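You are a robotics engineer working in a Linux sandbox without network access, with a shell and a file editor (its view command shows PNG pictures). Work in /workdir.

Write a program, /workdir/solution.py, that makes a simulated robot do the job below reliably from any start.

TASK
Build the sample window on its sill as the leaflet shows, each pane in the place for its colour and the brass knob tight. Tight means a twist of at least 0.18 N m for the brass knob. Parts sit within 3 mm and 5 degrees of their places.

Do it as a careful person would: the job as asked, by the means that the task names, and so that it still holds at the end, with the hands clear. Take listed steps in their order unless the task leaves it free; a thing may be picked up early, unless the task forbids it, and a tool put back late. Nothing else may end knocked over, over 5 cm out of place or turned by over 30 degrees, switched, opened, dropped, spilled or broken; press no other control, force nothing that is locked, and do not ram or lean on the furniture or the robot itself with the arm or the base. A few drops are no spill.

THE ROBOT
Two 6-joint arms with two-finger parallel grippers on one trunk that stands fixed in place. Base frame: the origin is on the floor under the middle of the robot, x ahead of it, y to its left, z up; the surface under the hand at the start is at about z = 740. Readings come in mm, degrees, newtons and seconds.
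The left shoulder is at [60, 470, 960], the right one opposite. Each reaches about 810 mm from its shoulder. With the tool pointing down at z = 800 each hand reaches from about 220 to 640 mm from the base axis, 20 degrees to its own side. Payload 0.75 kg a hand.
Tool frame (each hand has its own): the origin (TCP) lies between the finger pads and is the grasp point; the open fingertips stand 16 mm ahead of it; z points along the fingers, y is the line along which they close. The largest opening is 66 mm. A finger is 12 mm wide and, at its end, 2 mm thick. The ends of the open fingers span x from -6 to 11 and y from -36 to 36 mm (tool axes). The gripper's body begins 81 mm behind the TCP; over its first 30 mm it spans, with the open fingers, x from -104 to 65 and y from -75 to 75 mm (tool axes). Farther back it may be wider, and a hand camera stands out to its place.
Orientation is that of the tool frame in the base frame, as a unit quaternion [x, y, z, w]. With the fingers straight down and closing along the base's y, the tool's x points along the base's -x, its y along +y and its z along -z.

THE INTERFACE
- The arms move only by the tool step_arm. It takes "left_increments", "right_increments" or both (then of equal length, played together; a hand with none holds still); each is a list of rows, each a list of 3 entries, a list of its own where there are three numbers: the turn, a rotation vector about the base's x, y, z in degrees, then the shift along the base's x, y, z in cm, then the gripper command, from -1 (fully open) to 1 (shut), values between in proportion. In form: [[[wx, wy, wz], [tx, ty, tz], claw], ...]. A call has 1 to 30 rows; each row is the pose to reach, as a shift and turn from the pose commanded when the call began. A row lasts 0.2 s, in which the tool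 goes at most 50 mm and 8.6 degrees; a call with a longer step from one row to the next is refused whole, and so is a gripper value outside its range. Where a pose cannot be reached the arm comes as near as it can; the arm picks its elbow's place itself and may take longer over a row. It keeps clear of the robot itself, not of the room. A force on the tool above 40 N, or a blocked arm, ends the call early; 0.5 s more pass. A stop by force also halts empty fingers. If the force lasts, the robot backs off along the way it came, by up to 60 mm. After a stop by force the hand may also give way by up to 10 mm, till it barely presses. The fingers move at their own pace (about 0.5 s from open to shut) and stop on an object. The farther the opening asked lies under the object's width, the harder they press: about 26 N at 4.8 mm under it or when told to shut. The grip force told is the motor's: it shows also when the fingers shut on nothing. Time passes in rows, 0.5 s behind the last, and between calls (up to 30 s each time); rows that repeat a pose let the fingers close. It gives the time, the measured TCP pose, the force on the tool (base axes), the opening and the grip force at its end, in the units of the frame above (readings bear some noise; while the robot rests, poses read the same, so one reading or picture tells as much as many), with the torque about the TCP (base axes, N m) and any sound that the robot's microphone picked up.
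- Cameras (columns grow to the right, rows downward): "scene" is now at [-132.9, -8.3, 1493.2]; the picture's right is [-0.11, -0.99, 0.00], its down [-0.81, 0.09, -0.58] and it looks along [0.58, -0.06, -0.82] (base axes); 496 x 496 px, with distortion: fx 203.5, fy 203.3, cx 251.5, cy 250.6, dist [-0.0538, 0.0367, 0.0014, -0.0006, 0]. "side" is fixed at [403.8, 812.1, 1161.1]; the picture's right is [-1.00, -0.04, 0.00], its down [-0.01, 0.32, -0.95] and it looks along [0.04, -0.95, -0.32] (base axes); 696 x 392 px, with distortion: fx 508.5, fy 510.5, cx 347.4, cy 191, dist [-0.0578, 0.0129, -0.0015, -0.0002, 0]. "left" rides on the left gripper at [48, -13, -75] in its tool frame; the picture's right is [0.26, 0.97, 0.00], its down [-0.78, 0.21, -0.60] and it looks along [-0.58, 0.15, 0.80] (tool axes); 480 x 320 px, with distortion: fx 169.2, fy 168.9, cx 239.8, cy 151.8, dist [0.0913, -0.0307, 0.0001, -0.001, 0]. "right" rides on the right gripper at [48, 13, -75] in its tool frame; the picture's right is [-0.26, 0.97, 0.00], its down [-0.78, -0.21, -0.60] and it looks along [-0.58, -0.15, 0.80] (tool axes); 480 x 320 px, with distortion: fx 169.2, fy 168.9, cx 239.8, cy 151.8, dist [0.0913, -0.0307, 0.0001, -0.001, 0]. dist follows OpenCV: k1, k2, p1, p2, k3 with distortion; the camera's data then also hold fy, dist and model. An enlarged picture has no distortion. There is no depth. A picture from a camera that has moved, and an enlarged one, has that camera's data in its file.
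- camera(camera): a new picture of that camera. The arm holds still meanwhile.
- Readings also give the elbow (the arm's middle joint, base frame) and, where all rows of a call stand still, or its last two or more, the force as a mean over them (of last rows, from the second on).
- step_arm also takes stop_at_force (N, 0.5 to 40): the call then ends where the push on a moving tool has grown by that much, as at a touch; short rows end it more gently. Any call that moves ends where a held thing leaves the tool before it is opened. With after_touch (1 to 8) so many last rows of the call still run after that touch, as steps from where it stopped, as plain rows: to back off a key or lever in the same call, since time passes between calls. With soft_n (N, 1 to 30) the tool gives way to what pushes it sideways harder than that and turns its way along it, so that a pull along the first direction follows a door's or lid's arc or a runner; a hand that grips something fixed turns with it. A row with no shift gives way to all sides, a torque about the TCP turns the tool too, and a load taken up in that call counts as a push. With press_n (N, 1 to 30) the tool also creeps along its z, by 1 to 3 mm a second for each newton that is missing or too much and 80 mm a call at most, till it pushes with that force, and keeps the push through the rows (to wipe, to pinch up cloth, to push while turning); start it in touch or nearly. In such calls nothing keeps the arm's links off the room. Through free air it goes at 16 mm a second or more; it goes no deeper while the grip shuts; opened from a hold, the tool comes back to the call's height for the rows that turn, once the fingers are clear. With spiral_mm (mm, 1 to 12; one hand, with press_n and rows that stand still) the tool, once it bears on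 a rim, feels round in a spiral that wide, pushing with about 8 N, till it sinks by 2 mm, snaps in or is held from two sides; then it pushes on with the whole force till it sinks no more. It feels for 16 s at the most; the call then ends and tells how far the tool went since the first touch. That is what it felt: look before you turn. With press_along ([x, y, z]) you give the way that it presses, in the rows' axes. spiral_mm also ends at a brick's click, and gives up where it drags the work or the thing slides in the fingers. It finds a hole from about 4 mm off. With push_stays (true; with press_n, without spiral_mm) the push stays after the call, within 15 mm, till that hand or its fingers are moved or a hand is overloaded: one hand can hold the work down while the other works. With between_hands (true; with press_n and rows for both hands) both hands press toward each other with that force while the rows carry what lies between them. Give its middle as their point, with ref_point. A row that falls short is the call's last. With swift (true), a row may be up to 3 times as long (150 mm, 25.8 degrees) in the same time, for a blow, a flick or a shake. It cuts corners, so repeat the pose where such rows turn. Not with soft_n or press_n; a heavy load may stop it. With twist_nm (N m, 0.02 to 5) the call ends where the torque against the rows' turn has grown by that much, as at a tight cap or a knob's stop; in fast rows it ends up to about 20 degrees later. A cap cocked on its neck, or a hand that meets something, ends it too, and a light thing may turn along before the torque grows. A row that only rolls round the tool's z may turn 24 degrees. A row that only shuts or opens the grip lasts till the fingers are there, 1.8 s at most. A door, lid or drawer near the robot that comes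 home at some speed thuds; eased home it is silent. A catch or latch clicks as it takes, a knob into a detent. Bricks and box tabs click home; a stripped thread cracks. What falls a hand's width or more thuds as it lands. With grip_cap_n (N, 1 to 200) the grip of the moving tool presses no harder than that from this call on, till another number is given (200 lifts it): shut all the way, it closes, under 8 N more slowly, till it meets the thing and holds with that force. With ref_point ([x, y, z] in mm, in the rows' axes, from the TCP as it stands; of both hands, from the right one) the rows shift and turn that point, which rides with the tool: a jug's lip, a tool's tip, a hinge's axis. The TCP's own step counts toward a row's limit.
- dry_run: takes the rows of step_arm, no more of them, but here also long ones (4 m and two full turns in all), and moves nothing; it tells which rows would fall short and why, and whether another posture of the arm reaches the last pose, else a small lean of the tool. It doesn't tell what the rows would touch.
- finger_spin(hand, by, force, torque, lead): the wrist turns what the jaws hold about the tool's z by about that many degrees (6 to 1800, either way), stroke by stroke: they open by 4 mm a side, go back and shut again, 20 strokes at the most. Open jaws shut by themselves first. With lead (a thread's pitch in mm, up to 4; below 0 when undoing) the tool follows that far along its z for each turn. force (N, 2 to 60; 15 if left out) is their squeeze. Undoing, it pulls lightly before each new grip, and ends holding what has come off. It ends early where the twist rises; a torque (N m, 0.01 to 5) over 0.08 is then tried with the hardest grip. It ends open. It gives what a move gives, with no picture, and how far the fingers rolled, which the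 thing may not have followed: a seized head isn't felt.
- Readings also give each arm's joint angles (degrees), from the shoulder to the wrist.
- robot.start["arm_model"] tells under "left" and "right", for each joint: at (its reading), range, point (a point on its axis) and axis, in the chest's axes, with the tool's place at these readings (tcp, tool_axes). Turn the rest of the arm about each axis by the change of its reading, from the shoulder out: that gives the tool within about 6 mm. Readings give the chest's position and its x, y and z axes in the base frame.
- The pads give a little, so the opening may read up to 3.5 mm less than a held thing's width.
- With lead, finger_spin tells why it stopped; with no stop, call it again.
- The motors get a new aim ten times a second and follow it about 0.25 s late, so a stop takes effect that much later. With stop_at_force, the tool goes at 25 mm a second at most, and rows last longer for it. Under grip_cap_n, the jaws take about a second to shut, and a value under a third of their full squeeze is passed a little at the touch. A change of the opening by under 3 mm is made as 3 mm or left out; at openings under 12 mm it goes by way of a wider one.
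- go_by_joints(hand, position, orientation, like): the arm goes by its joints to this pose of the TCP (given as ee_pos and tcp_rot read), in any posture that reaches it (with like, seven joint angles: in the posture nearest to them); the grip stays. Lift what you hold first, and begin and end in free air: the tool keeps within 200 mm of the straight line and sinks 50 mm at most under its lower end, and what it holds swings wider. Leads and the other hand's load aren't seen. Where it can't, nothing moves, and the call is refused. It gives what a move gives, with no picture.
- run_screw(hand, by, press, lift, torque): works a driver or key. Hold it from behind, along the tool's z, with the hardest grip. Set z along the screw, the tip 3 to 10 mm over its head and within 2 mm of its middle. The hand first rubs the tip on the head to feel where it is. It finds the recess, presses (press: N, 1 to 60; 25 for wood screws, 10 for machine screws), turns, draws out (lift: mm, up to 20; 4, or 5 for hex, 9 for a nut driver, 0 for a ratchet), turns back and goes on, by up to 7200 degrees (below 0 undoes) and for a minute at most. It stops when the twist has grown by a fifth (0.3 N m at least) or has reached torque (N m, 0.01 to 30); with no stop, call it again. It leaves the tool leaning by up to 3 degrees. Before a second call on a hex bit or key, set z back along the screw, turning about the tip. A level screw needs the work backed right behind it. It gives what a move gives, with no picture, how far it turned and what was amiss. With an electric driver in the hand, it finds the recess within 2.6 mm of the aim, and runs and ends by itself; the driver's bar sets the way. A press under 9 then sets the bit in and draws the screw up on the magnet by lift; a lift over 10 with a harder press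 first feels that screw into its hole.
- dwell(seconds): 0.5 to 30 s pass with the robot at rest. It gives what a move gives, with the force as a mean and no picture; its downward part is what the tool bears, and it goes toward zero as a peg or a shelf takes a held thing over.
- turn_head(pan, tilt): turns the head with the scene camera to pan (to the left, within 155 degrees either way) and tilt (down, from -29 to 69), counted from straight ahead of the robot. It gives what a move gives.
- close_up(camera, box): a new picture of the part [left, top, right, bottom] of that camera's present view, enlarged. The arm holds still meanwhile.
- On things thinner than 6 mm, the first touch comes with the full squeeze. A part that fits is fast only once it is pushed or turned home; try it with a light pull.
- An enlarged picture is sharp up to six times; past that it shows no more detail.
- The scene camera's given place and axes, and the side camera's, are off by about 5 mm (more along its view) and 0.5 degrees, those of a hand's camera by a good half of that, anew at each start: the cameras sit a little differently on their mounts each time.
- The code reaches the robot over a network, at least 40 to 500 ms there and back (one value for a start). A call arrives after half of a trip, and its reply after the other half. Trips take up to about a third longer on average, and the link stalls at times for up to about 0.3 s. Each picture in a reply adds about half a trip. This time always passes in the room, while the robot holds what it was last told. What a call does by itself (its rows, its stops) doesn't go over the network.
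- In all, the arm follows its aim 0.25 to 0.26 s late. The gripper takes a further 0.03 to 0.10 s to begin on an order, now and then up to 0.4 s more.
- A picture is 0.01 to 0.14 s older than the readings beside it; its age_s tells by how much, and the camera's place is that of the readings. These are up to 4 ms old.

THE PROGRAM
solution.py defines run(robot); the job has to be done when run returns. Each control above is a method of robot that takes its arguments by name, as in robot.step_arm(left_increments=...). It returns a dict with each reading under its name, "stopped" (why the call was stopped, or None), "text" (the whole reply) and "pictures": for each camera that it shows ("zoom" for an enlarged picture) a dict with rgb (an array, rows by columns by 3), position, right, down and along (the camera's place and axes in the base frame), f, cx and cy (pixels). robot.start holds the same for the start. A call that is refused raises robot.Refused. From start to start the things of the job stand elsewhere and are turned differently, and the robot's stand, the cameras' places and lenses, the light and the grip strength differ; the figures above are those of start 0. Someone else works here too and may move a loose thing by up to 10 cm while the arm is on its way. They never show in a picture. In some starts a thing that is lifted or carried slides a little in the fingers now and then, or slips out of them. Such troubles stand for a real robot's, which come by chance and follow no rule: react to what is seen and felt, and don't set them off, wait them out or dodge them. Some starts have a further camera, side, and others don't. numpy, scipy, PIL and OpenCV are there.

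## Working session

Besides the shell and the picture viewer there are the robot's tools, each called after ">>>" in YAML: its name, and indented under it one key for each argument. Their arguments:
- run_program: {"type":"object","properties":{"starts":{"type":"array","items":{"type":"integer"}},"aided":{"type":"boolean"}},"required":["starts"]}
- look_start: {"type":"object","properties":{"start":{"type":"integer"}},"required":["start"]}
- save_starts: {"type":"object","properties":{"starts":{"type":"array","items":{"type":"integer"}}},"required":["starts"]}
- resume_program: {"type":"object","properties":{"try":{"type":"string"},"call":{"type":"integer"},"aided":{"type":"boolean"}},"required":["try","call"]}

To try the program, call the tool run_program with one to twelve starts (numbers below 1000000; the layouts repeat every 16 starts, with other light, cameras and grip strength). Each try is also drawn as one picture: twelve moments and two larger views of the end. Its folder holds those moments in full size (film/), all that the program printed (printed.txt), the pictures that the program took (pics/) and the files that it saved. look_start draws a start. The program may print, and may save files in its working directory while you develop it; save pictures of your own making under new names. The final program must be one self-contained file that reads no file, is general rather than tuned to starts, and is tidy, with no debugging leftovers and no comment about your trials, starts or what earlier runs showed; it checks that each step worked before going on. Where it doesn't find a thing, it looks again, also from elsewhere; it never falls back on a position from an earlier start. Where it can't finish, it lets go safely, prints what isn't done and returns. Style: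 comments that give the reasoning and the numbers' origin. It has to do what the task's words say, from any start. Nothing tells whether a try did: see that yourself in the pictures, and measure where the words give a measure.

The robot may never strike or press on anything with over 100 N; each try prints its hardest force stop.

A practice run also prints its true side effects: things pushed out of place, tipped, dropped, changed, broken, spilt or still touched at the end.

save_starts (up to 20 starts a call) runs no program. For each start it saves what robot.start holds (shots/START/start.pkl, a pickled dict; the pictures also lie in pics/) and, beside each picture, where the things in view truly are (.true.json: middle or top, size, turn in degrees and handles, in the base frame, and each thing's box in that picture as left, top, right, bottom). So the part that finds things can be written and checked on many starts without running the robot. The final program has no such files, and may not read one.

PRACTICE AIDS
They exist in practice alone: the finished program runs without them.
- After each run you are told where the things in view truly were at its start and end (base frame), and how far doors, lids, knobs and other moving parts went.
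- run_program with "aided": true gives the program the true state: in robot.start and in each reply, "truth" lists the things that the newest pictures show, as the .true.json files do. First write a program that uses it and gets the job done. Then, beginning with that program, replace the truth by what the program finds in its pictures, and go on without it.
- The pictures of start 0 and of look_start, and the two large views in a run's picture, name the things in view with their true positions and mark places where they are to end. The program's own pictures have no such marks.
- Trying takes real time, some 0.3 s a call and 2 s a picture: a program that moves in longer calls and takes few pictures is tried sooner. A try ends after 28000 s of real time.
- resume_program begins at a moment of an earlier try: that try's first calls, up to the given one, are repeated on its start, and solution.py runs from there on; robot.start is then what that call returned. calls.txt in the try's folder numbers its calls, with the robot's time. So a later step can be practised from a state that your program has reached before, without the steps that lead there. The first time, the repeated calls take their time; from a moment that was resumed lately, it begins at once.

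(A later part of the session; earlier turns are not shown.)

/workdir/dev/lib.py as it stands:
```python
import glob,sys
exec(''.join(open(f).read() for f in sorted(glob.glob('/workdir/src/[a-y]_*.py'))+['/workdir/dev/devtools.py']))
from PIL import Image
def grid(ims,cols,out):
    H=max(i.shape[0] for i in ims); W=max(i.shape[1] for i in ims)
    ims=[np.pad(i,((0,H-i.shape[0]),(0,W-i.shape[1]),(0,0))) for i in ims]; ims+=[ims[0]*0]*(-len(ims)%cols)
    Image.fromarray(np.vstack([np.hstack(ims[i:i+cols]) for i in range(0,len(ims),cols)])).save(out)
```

```bash
cd /workdir; sed -n 1,310p src/h_job.py
```

```text
# ---------------------------------------------------------------- the job

LOOSE = ('rail', *BARS, 'knob')
TIGHT = .18     # N m, from the task
SLIPPING = .11  # over a knob that runs freely, pads that slip on it read 0.16 N m or more, give or take 0.05
# Hand poses from which its camera sees what the deck or the window hides from the head; between
# them they turn each joint far enough to measure its zero.
LOOKOUTS = {hand: [pointing((x, y * side, 1010), heading * DEG * side, tilt * DEG) @ turn('z', roll * DEG * side)
                   for x, y, heading, tilt, roll in ((450, 330, -50, 10, 0), (270, 250, -90, 0, 0), (330, 330, 15, 0, 0),
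                                                     (500, 150, -60, 15, 90), (500, 50, 15, 60, -150))]
            for hand, side in SIDES.items()}
SLID = spread((8, 8, .2), (.2, .2, 6))  # how far a thing on the table may be off after a touch


class Job:
    """Takes the leaflet's steps, looking before and after each."""

    def __init__(self, robot):
        self.robot, self.rig = robot, Rig(robot)
        self.world = self.rig.world
        self.planner, self.finder = Planner(self.world), Finder(self.world)
        self.seats, self.origins = {}, {}  # of the parts put in, and of the blocks that were drawn near
        self.hunches = {}                  # per part: (carrier, pose on it) where it may be if it gets lost
        self.tight = False

    # ------------------------------------------------------------ getting about and looking

    def go(self, hand, pose):
        corners = self.planner.path(hand, pose)
        if corners is None:
            raise Setback(f'the {hand} arm has no free way')
        self.rig.travel(hand, corners)

    def park(self, hand):
        if norm(gap(self.world.pose(hand), PARKED[hand])[:3]) > 40:
            self.go(hand, PARKED[hand])

    def withdraw(self, hand):
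        """Draws an empty hand back, or a held part up out of its guides, as far as the reach allows."""
        world, pose, name = self.world, self.world.pose(hand), self.world.held(hand)
        ways = [backed(pose, distance) for distance in range(BACK, 0, -5)]
        if name:
            boxes, room = part_boxes(name).at(world.pose(name)), self.planner.room()
            free = next((h for h in range(0, 200, 5) if boxes.at(frame((0, 0, h))).clearance(room) > 2), 0)
            ways = [raised(pose, height) for height in range(max(BACK, free + 10), 0, -5)]
        way = next((way for way in ways if joint_room(world.readings_for(hand, way)) > 0), None)
        if way is not None:
            self.rig.slide(hand, way, 4 if name else 6)

    def tiles(self):
        """Three close-ups of the head that together show the table."""
        return self.rig.shots(*[('scene', [(x, y + dy, z) for x, z in ((200, TABLE), (740, TABLE), (680, 950))
                                           for dy in (-220, 220)]) for y in (380, 0, -380)])

    def wake(self):
        """Lifts both arms, parks them out of the head's view, and finds the table and all on it."""
        rig, world = self.rig, self.world
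        for hand in SIDES:
            low = 1090 - world.pose(hand)[2, 3]
            rig.play(hand, [rig.aim[hand] - np.eye(6)[1] * np.clip(low / 400, 0, 20 * DEG)])
        for hand in SIDES:
            rig.jump(hand, PARKED[hand])
        rig.read(self.robot.turn_head(pan=0, tilt=48))
        world.scene_camera = camera_pose(self.robot.camera(camera='scene')['pictures']['scene'])
        pictures = self.tiles() + [rig.shoot('scene')]
        self.finder.table(pictures)
        self.finder.find(sorted(OBSTACLES), pictures)
        self.finder.find(('sill', *LOADS, *LOOSE), pictures[:3])
        for hand in SIDES:
            looks = [rig.shots((hand,)), *self.lookouts(hand)]
            self.finder.lock_on(hand, looks)
            for pictures in looks:
                self.finder.find(self.missing(), pictures)
        if self.missing():
            raise Setback(f'the {self.missing()[0]} is not to be found')

    def missing(self):
        return [name for name in PARTS if name not in self.world.carrier and name not in OBSTACLES]

    def lookouts(self, hand):
        """Takes a hand from lookout to lookout, and gives the pictures of each."""
        self.park(OTHER[hand])
        for pose in LOOKOUTS[hand]:
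            if self.planner.path(hand, pose):
                self.go(hand, pose)
                yield self.rig.shots((hand,), (hand, (450, 0, TABLE), 150))

    def survey(self):
        """Checks the places of all that stands on the table, and looks for missing parts, also with the hands."""
        near = self.rig.shots(*[(hand,) for hand in SIDES])
        for hand in SIDES:
            self.park(hand)
        pictures = self.tiles()
        for name in self.world.load_of(None):
            if name in self.world.fallen:
                self.recover(name, pictures + near)
            elif name not in OBSTACLES:
                self.finder.stayed(name, pictures)
        for name in self.missing():
            self.retrace(name, near)
        for name in self.missing():
            self.recover(name, pictures + near)
        for hand in SIDES:
            looks = self.lookouts(hand)
            while self.missing() and not self.world.held(hand) and (more := next(looks, None)):
                self.world.absorb(more)
                for name in self.missing():
                    self.recover(name, pictures + more)

    def recover(self, name, pictures):
        """Looks for a lost or fallen thing by its colours, then tells from close-ups how it lies."""
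        world = self.world
        if PARTS[name] not in FALLS:
            return self.finder.find([name], pictures)
        poses = self.finder.lies(name, pictures)
        if poses:
            pictures = pictures + self.rig.shots(*[(camera, apply(poses[0], corners_of(name)), 20) for camera in ('scene', *SIDES)])
        if self.finder.resettle(name, poses, pictures).share > .45:
            world.fallen.add(name)
            world.absorb(pictures)
        else:
            world.forget(name)

    def retrace(self, name, pictures):
        """Looks whether a lost part is in the slot that it came from, or in the seat that it was going to."""
        world, hunches = self.world, self.hunches.pop(name, [])
        views = [('scene', apply(world.pose(carrier) @ pose, corners_of(name)), 20) for carrier, pose in hunches]
        pictures = pictures + self.rig.shots(*views)
        count, share, _ = self.finder.reconsider(name, pictures, [(*hunch, spread((7, .7, 4), (1, 7, 1))) for hunch in hunches])
        if count > 20 and share > .45:
            world.absorb(pictures)
        elif hunches:
            world.forget(name)

    def absorb(self, pictures, *suspects):
        """Fits the estimate to pictures, and gives the least share of edges matched among the suspects.

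        Each is (name, slack[, axes of the slack]); if it matches poorly, it is tried as shifted by that.
        """
        world = self.world
        before = world.snapshot()
        seen = world.absorb(pictures)
        for name, *slack in suspects:
            count, share, _ = seen[name]
            if count and share < .7:
                after = world.snapshot()
                world.restore(before)
                world.loosen(name, *slack)
                loose, again = world.snapshot(), world.absorb(pictures)
                points, better, _ = again[name]
                if better > share + .12 and points > count / 2:
                    print('   SHIFTED', name, '%.2f %.2f' % (share, better), gap(after['relative'][name], world.relative[name]) / spread(1, 1))
                    before, seen = loose, again
                else:
                    world.restore(after)
        return min(seen[name].share for name, *_ in suspects)

    def watch(self, hand, name, points=None):
        """Pictures of a part by the head and a hand; close on some points if they are given."""
        whole = apply(self.world.pose(name), corners_of(name))
        return self.rig.shots(('scene', whole, 30), (hand,), (hand, whole if points is None else points, 20))

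    def holds(self, hand, name, held):
        """Of a part's pose in the hand and its spins, those that fit the opening best."""
        poses = [held] + (spins(name, held) if name in self.world.fallen else [])
        girths = np.array([np.ptp(corners_of(name) @ unit(np.round(4 * pose[1, :3]))) for pose in poses])
        misses = np.abs(girths - GIVE - self.world.opening[hand])
        return [pose for pose, miss in zip(poses, misses) if miss < min(misses.min() + 1, 3)]

    def follow(self, hand, pictures, slip, *others):
        """Refits the pose of a held part, which may have slid and turned between the pads.

        After a lift or a carry (slip of 1 or more) it is also tried well lower, and on its other sides.
        """
        world, name = self.world, self.world.held(hand)
        held, slack = world.relative[name], spread((5, .3, 5), (.5, 7, .5))
        world.loosen(name, spread(slip, slip), inv(held) @ frame((0, 0, PAD)))
        if slip >= 1:
            down, holds = -world.pose(hand)[2, :3] * (1, 0, 1), self.holds(hand, name, held)
            guesses = [pose for pose in holds if pose is not held]
            if guesses and holds[0] is not held:
                world.forget(name)
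            else:
                guesses += [frame(depth * down) @ held for depth in (5, 15, 25, 35)]
            self.finder.reconsider(name, pictures, [(hand, pose, slack, inv(pose) @ frame((0, 0, PAD))) for pose in guesses])
        share = self.absorb(pictures, (name, slack, inv(world.relative[name]) @ frame((0, 0, PAD))), *others)
        if norm(gap(held, world.relative[name])[3:]) > 20 * DEG:
            raise Setback(f'the {name} lies otherwise in the fingers')
        return share

    # ------------------------------------------------------------ taking, passing and laying down

    def clasp(self, hand, name, grip):
        """Comes to a part, makes sure that it is still there, and shuts the fingers on it."""
        rig, world = self.rig, self.world
        self.put_away(hand)
        rig.grip(hand, grip.width + 2 * LEEWAY, 3)
        self.planner.tried.append((hand, world.pose(name) @ grip.pose))
        self.go(hand, backed(world.pose(name) @ grip.pose, BACK))
        # (distance, tolerance) after each look; it lines up before it comes nearer.
        for stages in ((BACK, 3), (22, 3)), ((0, 1.5),):
            pictures = self.watch(hand, name, apply(world.pose(name) @ grip.pose, [(0, y, PAD) for y in pm(grip.width)]))
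            carrier = world.carrier[name]
            if carrier in SIDES:
                there = self.follow(carrier, pictures, .2) > SEEN
            elif carrier:
                there = self.absorb(pictures, (carrier, SLID), (name, spread((4, 1, .3), 1))) > SEEN
            else:
                there = self.finder.stayed(name, pictures)
            if not there:
                if carrier not in (None, *SIDES) and len(self.planner.tried) > 2:
                    self.hunches[name] = [(carrier, world.relative[name])]
                    world.forget(name)
                raise Setback(f'the {name} is not where it was')
            for back, tolerance in stages:
                rig.reach(hand, backed(world.pose(name) @ grip.pose, back), [(0, 0, PAD)], tolerance)
        rig.grip(hand, 0, 6)
        print('   width', world.opening[hand], rig.reply[hand + '_gripper_force'], 'off', gap(world.pose(name) @ grip.pose, world.pose(hand)) / spread(1, 1))

    def take(self, hand, name, grip):
        """Clasps a part. The pads centre and square it; along them it keeps the place that it had."""
        world, giver = self.world, self.world.carrier[name]
        self.clasp(hand, name, grip)
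        tool = grip.like.pose @ nudge(gap(grip.pose, inv(world.pose(name)) @ world.pose(hand)) * (1, 0, 1, 0, 1, 0))
        if not self.holds(hand, name, inv(tool)):
            raise Setback(f'the {name} is not between the fingers')
        if giver not in SIDES:
            self.hunches[name] = [(giver, world.relative[name])] if giver else []
        slack = spread((1.2, .3, 1.2), (.3, 1.8, .3)) if grip.width == grip.like.width else spread((4, .6, 2.5), 3)
        world.put(name, hand, inv(tool), slack, tool @ frame((0, 0, PAD)))
        if giver in SIDES:
            self.release(giver)
            self.park(giver)
        else:
            self.withdraw(hand)
        self.follow(hand, self.watch(hand, name), 1)
        if giver not in SIDES and norm(gap(tool, inv(world.relative[name]))[:3]) > 6:
            self.withdraw(hand)  # it has slid, and may still be in its slot

    def release(self, hand):
        self.rig.grip(hand, self.world.opening[hand] + 2 * LET_GO + 1, 4)
        self.withdraw(hand)

    def hand_over(self, giver, name, pose, grip):
        self.go(giver, pose @ inv(self.world.relative[name]))
        self.follow(giver, self.watch(giver, name), 1)
        self.take(OTHER[giver], name, grip)

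    def lay_down(self, hand, name, pose):
        rig, world = self.rig, self.world
        self.go(hand, raised(pose, BACK) @ inv(world.relative[name]))
        for height, tolerance, slip in ((12, 4, 1), (2, 2, .5)):
            self.follow(hand, self.watch(hand, name), slip)
            rig.reach(hand, raised(pose, height) @ inv(world.relative[name]), [world.relative[name][:3, 3]], tolerance, 4)
        rig.slide(hand, raised(pose, -1.5) @ inv(world.relative[name]), 1.5, False)
        level, lie = frame(pose[:3, 3]), frame(axes=pose[:3, :3])
        off = gap(level, world.pose(name) @ inv(lie))
        print('   laid', off / spread(1, 1))
        self.finder.stand(name, level @ nudge(off * (1, 1, 0, 0, 0, 1)) @ lie)
        self.release(hand)
        self.absorb(self.watch(hand, name), (name, SLID))

    def put_away(self, hand):
        """Lays what a hand holds on a free spot."""
        name = self.world.held(hand)
        if name is None:
            return
        while not (route := self.planner.rest(name, self.planner.room())):
            if not self.loosen_up(name):
                raise Setback(f'there is no spot to lay the {name} on')
        self.park(OTHER[hand])
        self.lay_down(hand, name, route[3][1])

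    def draw_near(self, block):
        """Pulls a block nearer if a part in it is out of reach. False if there was nothing to do."""
        world, plan = self.world, self.planner.pull(block)
        if not plan and (blocked := self.planner.pull(block, *LOOSE)):
            for name in LOOSE:
                if world.carrier.get(name, 'lost') is None:
                    self.fetch(name, blocked[-1])
            plan = self.planner.pull(block)
        if plan:
            name, hand, grip, shift, _ = plan
            print('pull', block, shift)
            self.origins.setdefault(block, world.pose(block))
            self.park(OTHER[hand])
            self.clasp(hand, name, grip)
            self.shove(hand, block, shift)
            self.release(hand)
            self.absorb(self.watch(hand, block), (block, SLID))
            print('   pulled', gap(self.origins[block], world.pose(block)) / spread(1, 1))
        return bool(plan)

    def shove(self, hand, block, shift):
        """Slides a block over the table; the soft arm lags, so a second stroke makes up for that."""
        world = self.world
        start = world.pose(hand)
        self.rig.slide(hand, frame(shift) @ start, 2.5, False)
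        lag = (shift - (world.pose(hand) - start)[:3, 3]) * (1, 1, 0)
        self.rig.slide(hand, frame(shift + lag * min(1, 10 / norm(lag))) @ start, 2.5, False, frame(shift) @ start)
        world.relative[block] = frame((world.pose(hand) - start)[:3, 3] * (1, 1, 0)) @ world.relative[block]
        world.loosen(block, spread((4, 4, 0), (0, 0, 4)))

    def push_back(self, block):
        """Returns a block to within 25 mm of where it stood."""
        rig, world = self.rig, self.world
        for _ in range(3):
            shift = (self.origins[block] - world.pose(block))[:3, 3] * (1, 1, 0)
```

```bash
cd /workdir; sed -n 311,620p src/h_job.py; cat src/z_run.py; (timeout 560 python3 dev/findtest.py 0 1 2 3 4 5 6 7 8 9 10 11 12 13 14 15 > /tmp/findtest.txt 2>&1 &)
```

```text
            plan = self.planner.push(block, shift) if norm(shift) > 25 else None
            print('push', shift, plan is not None)
            if plan is None:
                return
            hand, tool = plan[0], inv(world.pose(block)) @ plan[1]
            self.park(OTHER[hand])
            rig.grip(hand, FULL_OPENING, 3)
            ahead = frame(-NEAR * unit(shift))
            self.go(hand, backed(ahead @ world.pose(block) @ tool, BACK))
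            self.absorb(self.watch(hand, block), (block, SLID))
            rig.reach(hand, ahead @ world.pose(block) @ tool, [(0, 0, TIP)], 3)
            rig.slide(hand, world.pose(block) @ tool, 2.5, False)
            self.shove(hand, block, shift)
            rig.slide(hand, backed(frame(-5 * unit(shift)) @ world.pose(hand), BACK), 4)
            self.absorb(self.watch(hand, block), (block, SLID))

    # ------------------------------------------------------------ building

    def seat(self, hand, name, seat):
        """Lines a held part up over its guides, sinks it as far as the hand can follow, and lets go."""
        rig, world = self.rig, self.world

        def tool(height):
            return raised(world.pose('sill') @ seat.relative, height) @ inv(world.relative[name])

        def off():
            """The leading points against the mouths of their guides, in the sill's axes."""
            return (apply(inv(world.pose('sill')) @ world.pose(name), seat.leading)
                    - apply(raised(seat.relative, seat.entry), seat.leading))

        def look(slip=.2):
            mouths = apply(raised(world.pose('sill') @ seat.relative, seat.entry), seat.leading)
            share = self.follow(hand, rig.shots(('scene', apply(world.pose('sill'), corners_of('sill'))), ('scene', mouths, 50),
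                                                (hand,), (hand, mouths, 25)), slip, ('sill', SLID / 2))
            print('      seen %.2f' % share, off().ravel(), 'tilt', gap(world.pose('sill') @ seat.relative, world.pose(name))[3:] / DEG,
                  'hand', gap(inv(held), inv(world.relative[name])) / spread(1, 1), rig.reply[hand + '_contact_force'])
            if share < SEEN:
                raise Setback(f'the {name} or the sill is not where it should be')

        def sink(height, step):
            """Lowers the part in its guides; where it catches, lifts it a little and lines it up anew."""
            for _ in range(6):
                rig.slide(hand, tool(height), step, False)
                look(.5)
                reached = off()[:, 2].max() + seat.entry
                if reached < height + 4.5:  # the soft arm alone stops up to 3.5 mm short
                    return
                print('   CAUGHT', reached)
                for _ in range(2):
                    rig.slide(hand, tool(reached + 4), 3, False)
                    look(.5)
            raise Setback(f'the {name} sticks in its guides')

        held = world.relative[name]
        self.go(hand, seat.hover @ inv(held))
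        look(1.5)
        self.seats[name] = seat
        self.hunches.setdefault(name, []).append(('sill', seat.relative))
        fall = self.planner.fall(hand, name, seat)
        self.planner.tried.append((hand, tool(0)))
        rig.slide(hand, tool(seat.entry + NEAR))
        print('   q', world.joints[hand] / DEG, 'fall', fall)
        trim, swoops = np.zeros(6), 0
        for attempt in range(6):
            for k in range(10):
                height = 6 if swoops < 2 else 1.5
                swoops += 1
                trim += rig.swoop(hand, tool(seat.entry + height), trim, apply(world.relative[name], seat.leading)) / min(swoops, 6)
                print('     swoop', off().ravel())
                if height > 2:
                    look()
                elif (np.abs(off()[:, :2]) < seat.play * (1 + k / 8)).all() and off()[:, 2].max() < 2.8:
                    break
            rig.dip(hand, off()[:, 2].mean() + seat.bite + 1)
            look(.5)
            if off()[:, 2].max() > -seat.bite:
                rig.dip(hand, 3)
                look(.5)
            if off()[:, 2].max() < -seat.bite:
                break
            print('   MISSED')
            rig.slide(hand, tool(seat.entry + 12), 4)
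            look(1)
        else:
            raise Setback(f'the {name} does not go in')
        for height in seat.stops:
            if height > fall + 4:
                sink(height, 1.5)
        sink(fall - 1, 3)
        print('   let go at', off()[:, 2] + seat.entry)
        world.put(name, 'sill', seat.relative, spread((.7, .7, 2), .7))
        self.release(hand)
        self.absorb(self.watch(hand, name), (name, spread((1, 1, 5 + fall / 2), (1, 5, 1))))
        print('   left', gap(seat.relative, world.relative[name]) / spread(1, 1))
        if not self.home(name):
            raise Setback(f'the {name} has not gone home')

    def home(self, name):
        """Whether a part is in its seat within the task's 3 mm and 5 degrees."""
        if name not in self.seats or self.world.carrier.get(name) != 'sill':
            return False
        off = gap(self.seats[name].relative, self.world.relative[name])
        return norm(off[:3]) < 3 and norm(off[3:5 if name == 'knob' else 6]) < 5 * DEG  # the knob is round

    def fit(self, names, x, z):
        """Takes the handiest of these like parts to its place in the window."""
        world = self.world
        if any(self.home(n) and self.seats[n].relative[0, 3] == x for n in names):
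            return
        names = [n for n in names if not self.home(n) and n in world.carrier]
        if not names:
            raise Setback('the part is not to be found')
        if world.carrier[names[0]] in LOADS:
            self.draw_near(world.carrier[names[0]])  # while there is still a part to pull it by
        for _ in range(8):
            names = [n for n in names if world.carrier[n] in SIDES] or names
            routes = {n: r for n in names if (r := self.planner.route(n, seats_for(world.pose('sill'), n, x, z)))}
            if not routes:
                if not any(self.loosen_up(n) for n in names):
                    raise Setback(f'the {names[0]} is out of reach')
                continue
            name = min(routes, key=lambda n: routes[n][0])
            _, hand, grip, (act, *how) = routes[name]
            print(name, desc(hand, grip, world.pose(name)), act, 'cost %.1f' % routes[name][0])
            self.park(OTHER[hand])
            if world.carrier[name] != hand:
                self.take(hand, name, grip)
            if act == 'seat':
                return self.seat(hand, name, how[0])
            (self.hand_over if act == 'pass' else self.lay_down)(hand, name, *how)
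        raise Setback(f'the {names[0]} finds no grip that serves')

    def loosen_up(self, name):
        """Does something that may bring a part within reach. False if nothing is left to try."""
        carrier = self.world.carrier[name]
        if carrier in LOADS and self.draw_near(carrier):
            return True
        self.planner.dare += 2
        return self.planner.dare <= 4

    def fetch(self, name, *lane):
        """Brings a loose part to the front if the built window would cut it off, or if it lies in a block's lane."""
        world = self.world
        if name not in world.carrier:
            raise Setback(f'the {name} is not to be found')
        while not self.planner.starts(name, self.planner.room(name)) and self.loosen_up(name):
            pass
        seats = [s for names, x, z in STEPS if name in names for s in seats_for(world.pose('sill'), name, x, z)]
        route = self.planner.fetch(name, seats, *lane)
        if route:
            _, hand, grip, (_, pose) = route
            print('fetch', name, desc(hand, grip, world.pose(name)), pose[:2, 3])
            self.park(OTHER[hand])
            if world.carrier[name] != hand:
                self.take(hand, name, grip)
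            self.lay_down(hand, name, pose)

    def tighten(self):
        """Screws the knob down in strokes, till the pads slip on it with more than the task's twist.

        The joints' friction shows in the twist, by an amount that depends on the posture; so each
        leg of a stroke is held against the same leg of earlier strokes. The knob has facets, so the
        twist swings while the pads slip, and the knob keeps the peak: over 0.014 N m per newton of
        grip. Two legs pass a whole facet. Then the stroke ends, before the pads roll off the knob.
        """
        rig, world = self.rig, self.world

        def stud(height):
            return apply(world.pose('mullion'), (0, 0, RAIL_TOP + height))

        def height():
            return world.pose('knob')[2, 3] - stud(0)[2]

        def tool(heading, sink=0):
            return frame(stud(max(height(), 0) - sink)) @ turn('z', heading) @ grip.pose

        def arc(start, end, rows, sink=0):
            return [world.readings_for(hand, tool(h, sink)) for h in np.linspace(start, end, rows + 1)[1:]]

        def slipped(twists, usual):
            return len(twists) > 1 and np.mean(np.subtract(twists, usual[:len(twists)])[-2:]) > SLIPPING

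        def stroke(sink=0, usual=None):
            """Turns to the end or till the pads slip, and swings back open. Gives each leg's twist."""
            aims, twists = rig.leads(hand, arc(first, last, 8 * legs, sink))[0], []
            for leg in range(legs):
                if not rig.play(hand, aims[8 * leg:8 * leg + 8]):
                    raise Setback('the hand was stopped at the knob')
                twists.append(rig.twist(hand, stud(0)))
                if usual and slipped(twists, usual):
                    break
            rig.grip(hand, grip.width + 12, 3)
            rig.glide(hand, arc(first - len(twists) * span, first, 4 * len(twists)))
            return twists

        plan = self.planner.strokes(stud(0))
        if plan is None:
            raise Setback('the knob is out of reach on its stud')
        hand, grip, first, last = plan
        legs = max(2, round((first - last) / (24 * DEG)))
        span, middle = (first - last) / legs, (first + last) / 2
        print('strokes', desc(hand, grip, np.eye(4)), (first - last) / DEG)
        self.planner.tried.append((hand, tool(middle)))
        self.park(OTHER[hand])
        rig.grip(hand, grip.width + 2 * LEEWAY, 3)
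        self.go(hand, backed(tool(middle), BACK))
        if self.absorb(self.watch(hand, 'knob'), ('sill', SLID / 2), ('knob', spread(2, 1))) < SEEN:
            raise Setback('the knob is not on its stud')
        for back in BACK, 22, 0:
            rig.reach(hand, backed(tool(middle), back), [(0, 0, PAD)], 3)
        rig.glide(hand, arc(middle, first, 4 * legs))
        idle = np.array([stroke() for _ in range(3)])
        free, turns, slips = idle.T.tolist(), 0, []
        print('   idle', idle.mean(0))
        # One slip could be noise; four with the knob seen down on the rail are not.
        while turns < 2 * THREAD and (len(slips) < 4 or max(slips) < TIGHT):
            self.absorb(rig.shots(('scene', stud(0), 160), (hand, stud(height() + 12), 30)), ('sill', SLID / 4))
            rig.reach(hand, tool(first), [(0, 0, PAD)], 1.2)
            rig.grip(hand, 0, 4)
            if abs(world.opening[hand] + GIVE - grip.width) > 3:
                raise Setback('the knob is not between the fingers')
            force = rig.reply[hand + '_gripper_force']
            usual = [np.median(readings) for readings in free]
            twists = stroke(1.5 if turns < 1 else .3, usual)  # the thread catches under a light push
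            turned = (len(twists) - slipped(twists, usual)) * span / (2 * np.pi)
            turns += turned
            if height() > 2:
                for readings, twist in zip(free, twists):
                    readings.append(twist)
            elif slipped(twists, usual):
                slips.append(max(twists - idle.mean(0)[:len(twists)]))
            print('   stroke turns %.2f height %.1f grip %.0f' % (turns, height(), force), twists - idle.mean(0)[:len(twists)], len(slips))
            world.relative['knob'] = raised(world.relative['knob'], -np.clip(turned, 0, max(height(), 0)))
            world.loosen('knob', spread((.2, .2, .4), .2))
            world.loosen('mullion', spread(.05, .1))
        rig.glide(hand, arc(first, middle, 4 * legs))
        self.withdraw(hand)
        world.absorb(self.watch(hand, 'knob'))
        print('   knob height', height(), 'twist', np.array(slips))
        if len(slips) < 4 or max(slips) < TIGHT or height() > 1.5:
            raise Setback('the knob is not surely tight')
        self.seats['knob'].relative = raised(self.seats['knob'].relative, -THREAD)
        self.tight = True

    # ------------------------------------------------------------ the whole

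    def back_off(self):
        """After a setback: frees empty fingers, and draws both hands away from what they were at."""
        for hand in sorted(SIDES, key=lambda hand: bool(self.world.held(hand))):
            if not self.world.held(hand) and self.rig.claw[hand] == 1:
                self.rig.grip(hand, self.world.opening[hand] + 2 * LEEWAY)
            if norm(gap(self.world.pose(hand), PARKED[hand])[:3]) > 40:
                self.withdraw(hand)

    def attempt(self, step, *arguments):
        """Takes a step; after each setback, looks at all again and takes it anew."""
        for tries in range(8):
            try:
                if tries:
                    self.back_off()
                    if tries > 1 and self.world.carrier.get('knob') in SIDES:  # it may be held otherwise than it seems
                        self.put_away(self.world.carrier['knob'])
                        self.world.fallen.add('knob')
                    self.survey()
                step(*arguments)
                self.planner.dare, self.planner.tried = 0, []
                return
            except (Setback, self.robot.Refused) as setback:
                print('SETBACK', setback)
                reason = setback
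        raise Setback(reason)

    def steps(self):
        """(needed, step, its arguments); the job goes on after a step that only makes it easier."""
        yield True, self.wake
        for name in LOOSE:
            yield False, self.fetch, name
        for block in LOADS:
            yield False, self.draw_near, block
        for step in STEPS:
            yield True, self.fit, *step
        yield True, self.tighten

    def clear_up(self):
        """Lays down what is still held, puts the blocks back and takes the hands away."""
        steps = [(self.put_away, hand) for hand in SIDES] + [(self.push_back, block) for block in self.origins]
        for step in [(self.back_off,)] * (not self.tight) + steps + [(self.park, hand) for hand in SIDES]:
            with contextlib.suppress(Setback):
                self.attempt(*step)

    def undone(self):
        """Takes a last look at the window, and lists what is not as it should be."""
        world, names = self.world, sorted({name for names, _, _ in STEPS for name in names})
        amiss = set()
        if 'sill' in world.carrier:
            for name in world.load_of('sill'):
                world.loosen(name, spread(.7, .7))
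            views = [('scene', apply(world.pose('sill'), [(x, 0, 0), (x, 0, RAIL_TOP + 25)]), 20) for x in (-85, 0, 85)]
            amiss = {name for name, match in world.absorb(self.rig.shots(*views)).items() if match.share < SEEN}
        faults = [f'the {name} is not in its place' for name in names if not self.home(name) or name in amiss]
        return faults + ['the knob is not tight'] * (not self.tight)


def run(robot):
    job = Job(robot)
    for needed, *step in job.steps():
        try:
            job.attempt(*step)
        except Setback as setback:
            if needed:
                print(f'Stopped, because {setback}.')
                break
    job.clear_up()
    faults = job.undone()
    print(f'Not done: {"; ".join(faults)}.' if faults else 'The window is built and the knob is tight.')
```

```bash
cd /workdir; sleep 200; cat /tmp/findtest.txt; grep -n "print(" src/*.py | cut -c1-110; grep -n "\.doubt(\|between(\|Match(" src/*.py | cut -c1-120; python3 -m pyflakes --version; python3 -m pylint --version; awk 'length>125' src/*.py | wc -l;  awk 'length>120' src/*.py | wc -l
```

```text
Traceback (most recent call last):
  File "/workdir/dev/findtest.py", line 4, in <module>
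    rig,w,ex=rig_for(s); F=Finder(w); pics=ex[1:4]; t=time.time(); whole=dict(ex[1],rgb=cv2.undistort(ex[0]['rgb'],np.array([[ex[0]['f'],0,ex[0]['cx']],[0,ex[0]['fy'],ex[0]['cy']],[0,0,1]]),np.array(ex[0]['dist'])),f=ex[0]['f'],cx=ex[0]['cx'],cy=ex[0]['cy']); F.table([whole]+pics); T=layout_poses(s); buf=io.StringIO()
             ~~~~~~~^^^
  File "<string>", line 5, in rig_for
  File "<string>", line 3, in survey
IndexError: list index out of range
src/f_find.py:242:            print('   search', name, round(gain / (angle + 1e-9), 1), round(share, 2))
src/f_find.py:284:            print('   lock', hand, np.array(shares))
src/f_find.py:301:        print('   reconsider', name, ' '.join('%.1f(%d %.2f)' % (r[0], *r[1][:2]) for r in r
src/f_find.py:345:            if count == 8: print('   poise', ' '.join('%.0f(%.0f %.0f)' % (g, *s[2:4] / DEG)
src/f_find.py:379:                print('   MOVED', name, share, gap(was, world.pose(name)) / spread(1, 1))
src/f_find.py:398:            print('   dropped', name)
src/f_find.py:412:            print('   groove',np.array([sum(s.groove(world.pose(name) @ way) for s in sights
src/h_job.py:154:                    print('   SHIFTED', name, '%.2f %.2f' % (share, better), gap(after['relat
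src/h_job.py:220:        print('   width', world.opening[hand], rig.reply[hand + '_gripper_force'], 'off', gap
src/h_job.py:260:        print('   laid', off / spread(1, 1))
src/h_job.py:286:            print('pull', block, shift)
src/h_job.py:293:            print('   pulled', gap(self.origins[block], world.pose(block)) / spread(1, 1))
src/h_job.py:312:            print('push', shift, plan is not None)
src/h_job.py:345:            print('      seen %.2f' % share, off().ravel(), 'tilt', gap(world.pose('sill') @ 
src/h_job.py:358:                print('   CAUGHT', reached)
src/h_job.py:372:        print('   q', world.joints[hand] / DEG, 'fall', fall)
src/h_job.py:379:                print('     swoop', off().ravel())
src/h_job.py:391:            print('   MISSED')
src/h_job.py:400:        print('   let go at', off()[:, 2] + seat.entry)
src/h_job.py:404:        print('   left', gap(seat.relative, world.relative[name]) / spread(1, 1))
src/h_job.py:434:            print(name, desc(hand, grip, world.pose(name)), act, 'cost %.1f' % routes[name][0
src/h_job.py:462:            print('fetch', name, desc(hand, grip, world.pose(name)), pose[:2, 3])
src/h_job.py:512:        print('strokes', desc(hand, grip, np.eye(4)), (first - last) / DEG)
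src/h_job.py:524:        print('   idle', idle.mean(0))
src/h_job.py:542:            print('   stroke turns %.2f height %.1f grip %.0f' % (turns, height(), force), tw
src/h_job.py:549:        print('   knob height', height(), 'twist', np.array(slips))
src/h_job.py:579:                print('SETBACK', setback)
src/z_run.py:10:                print(f'Stopped, because {setback}.')
src/z_run.py:14:    print(f'Not done: {"; ".join(faults)}.' if faults else 'The window is built and the knob i
src/d_world.py:207:                seen[name] = Match(its.sum(), matched[its].mean(), weight @ (matched[its] - SEEN - .0
src/e_rig.py:16:def between(a, b, share):
src/e_rig.py:111:        path = [self.world.readings_for(hand, between(start, target, k / count)) for k in range(1, coun
src/f_find.py:302:        _, match, guess = max(results, key=lambda r: r[0], default=(0, Match(), None))
33
52
python3.13: No module named pyflakes
python3.13: No module named pylint
```

```bash
cd /workdir; cat dev/fitsurv.py; cat dev/surv.py | head -20; ls runs | tr '\n' ' '
```

```text
exec(open('/workdir/dev/surv.py').read())
class Fake:
    def __init__(s,start): s.start=start
def rig_for(s):
    L=survey(s); rig=Rig(Fake(L['start'])); w=rig.world; ex=L['extra']; w.scene_camera=camera_pose(ex[0])
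    for h in SIDES: w.moved(h,ex[1]['joints'][h])
    return rig,w,ex
SURVEYS=[16,17,18]+list(range(20,32))
exec(open('/workdir/dev/lib.py').read()); exec(open('/workdir/dev/layouts.py').read())
def survey(s):
    d=glob.glob('/workdir/runs/00[789]_start%d'%s)[0]
    if not os.path.exists(d+'/log.pkl'): return None
    return pickle.load(open(d+'/log.pkl','rb'))
002_start0 002_start1 003_start0 004_start0 005_start0 006_start0 007_start16 007_start17 008_start18 008_start19 008_start20 008_start21 008_start22 008_start23 008_start24 009_start25 009_start26 009_start27 009_start28 009_start29 009_start30 009_start31 010_start0 011_start0 012_start0 013_start0 014_start0 015_start0 016_start0 017_start0 018_start0 019_start0 020_start0 021_start0 022_start0 023_start0 024_start0 025_start32 025_start33 025_start34 025_start35 026_start34 027_start36 027_start37 027_start38 027_start39 027_start40 027_start41 027_start42 027_start43 028_start42 029_start44 029_start45 029_start46 029_start47 029_start48 029_start49 029_start50 029_start51 029_start56 029_start57 029_start58 029_start59 030_start60 030_start61 030_start62 030_start63 031_start64 031_start65 031_start72 031_start76 032_start62 033_start62 034_start66 034_start67 034_start68 034_start69 035_start66 035_start67 035_start68 035_start69 036_start66 036_start67 036_start68 036_start69 
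```

```bash
cd /workdir; cat dev/lib.py | head -20; (timeout 560 python3 dev/findtest.py 16 17 18 20 21 22 23 > /tmp/findtest1.txt 2>&1 &) ; timeout 560 python3 dev/findtest.py 24 25 26 27 28 29 30 31 > /tmp/findtest2.txt 2>&1; cat /tmp/findtest1.txt /tmp/findtest2.txt
```

```text
import glob,sys
exec(''.join(open(f).read() for f in sorted(glob.glob('/workdir/src/[a-y]_*.py'))+['/workdir/dev/devtools.py']))
from PIL import Image
def grid(ims,cols,out):
    H=max(i.shape[0] for i in ims); W=max(i.shape[1] for i in ims)
    ims=[np.pad(i,((0,H-i.shape[0]),(0,W-i.shape[1]),(0,0))) for i in ims]; ims+=[ims[0]*0]*(-len(ims)%cols)
    Image.fromarray(np.vstack([np.hstack(ims[i:i+cols]) for i in range(0,len(ims),cols)])).save(out)
16 47s [-235 -650  495  660] leafl 3.6 level 3.2 sill  5.9 post  3.0 pane  4.2 rail  4.7 first 3.9 secon 4.0 knob  4.8 ['[-2.13  2.03]', '[ 4.46 -0.37]']  
17 47s [-245 -630  455  640] leafl 3.9 level 3.1 sill  6.1 post  3.3 pane  4.3 rail  4.9 first 3.5 secon 3.9 knob  5.5 ['[-1.98  1.84]', '[11.09 -0.75]']  
18 70s [-245 -650  465  640] leafl 3.6 level 3.0 sill  6.1 post  3.7 pane  4.4 rail  3.9 first 6.1 secon 6.1 knob  3.7 ['[-1.13  0.  ]', '[5.14 0.  ]', ' rail', ' rail', ' rail', ' first bar', ' first bar', ' second bar', ' second bar', ' first bar', ' second bar'] MISSING {'first bar', 'rail', 'second bar'}
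20 41s [-195 -630  465  650] leafl 4.1 level 3.3 sill  5.8 post  3.6 pane  4.4 rail  5.3 first 4.8 secon 4.2 knob  5.0 ['[-1.15  1.45]', '[ 3.79 -0.32]']  
21 47s [-265 -640  435  630] leafl 3.7 level 3.1 sill  5.9 post  3.3 pane  4.0 rail  4.7 first 3.7 secon 3.3 knob  5.5 ['[20.38 -0.85]', '[-2.28  0.  ]']  
22 43s [-195 -640  465  640] leafl 4.0 level 3.3 sill  5.8 post  3.6 pane  4.5 rail  5.2 first 4.0 secon 4.3 knob  4.9 ['[ 5.1  -0.37]', '[-0.9   1.68]']  
23 49s [-245 -660  495  640] leafl 3.7 level 3.2 sill  6.2 post  3.5 pane  4.4 rail  4.9 first 4.1 secon 3.6 knob  4.8 ['[-0.76  3.33]', '[ 2.77 -0.7 ]']  
24 46s [-255 -650  485  640] leafl 3.5 level 3.2 sill  6.2 post  3.5 pane  4.0 rail  4.2 first 3.3 secon 3.1 knob  4.5 ['[-1.15  0.  ]', '[12.14 -0.8 ]']  
25 53s [-245 -650  495  650] leafl 3.5 level 3.1 sill  6.2 post  3.5 pane  4.2 rail  4.5 first 4.3 secon 3.4 knob  4.6 ['[-2.29  0.  ]', '[12.23 -0.75]', ' first bar', ' first bar', ' first bar'] MISSING {'first bar'}
26 51s [-195 -640  465  640] leafl 3.8 level 3.0 sill  5.9 post  3.1 pane  4.3 rail  5.0 first 3.7 secon 4.1 knob  5.0 ['[-1.05  1.83]', '[ 1.23 -0.4 ]']  
27 41s [-255 -630  455  650] leafl 4.0 level 3.4 sill  5.9 post  4.0 pane  4.2 rail  4.2 first 3.8 secon 3.7 knob  4.5 ['[-1.19  0.  ]', '[5.51 0.  ]']  
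28 49s [-265 -630  475  670] leafl 3.3 level 3.4 sill  5.9 post  3.7 pane  4.2 rail  4.2 first 3.5 secon 4.0 knob  5.1 ['[-1.12  0.  ]', '[5.37 0.  ]']  
29 47s [-195 -650  485  640] leafl 3.9 level 3.3 sill  6.2 post  3.7 pane  4.6 rail  5.0 first 4.0 secon 2.8 knob  5.0 ['[-1.17  1.16]', '[ 6.27 -0.1 ]', ' first bar']  
30 49s [-195 -630  475  640] leafl 3.8 level 3.3 sill  5.8 post  3.3 pane  4.2 rail  5.0 first 3.8 secon 3.8 knob  5.2 ['[-1.22  1.52]', '[ 5.17 -0.42]']  
31 29s [-255 -640  485  650] leafl 4.1 level 3.2 sill  6.1 post  3.5 pane  4.2 rail  4.8 first 4.0 secon 3.5 knob  5.3 ['[-1.24  1.49]', '[ 0.47 -0.36]']  
```

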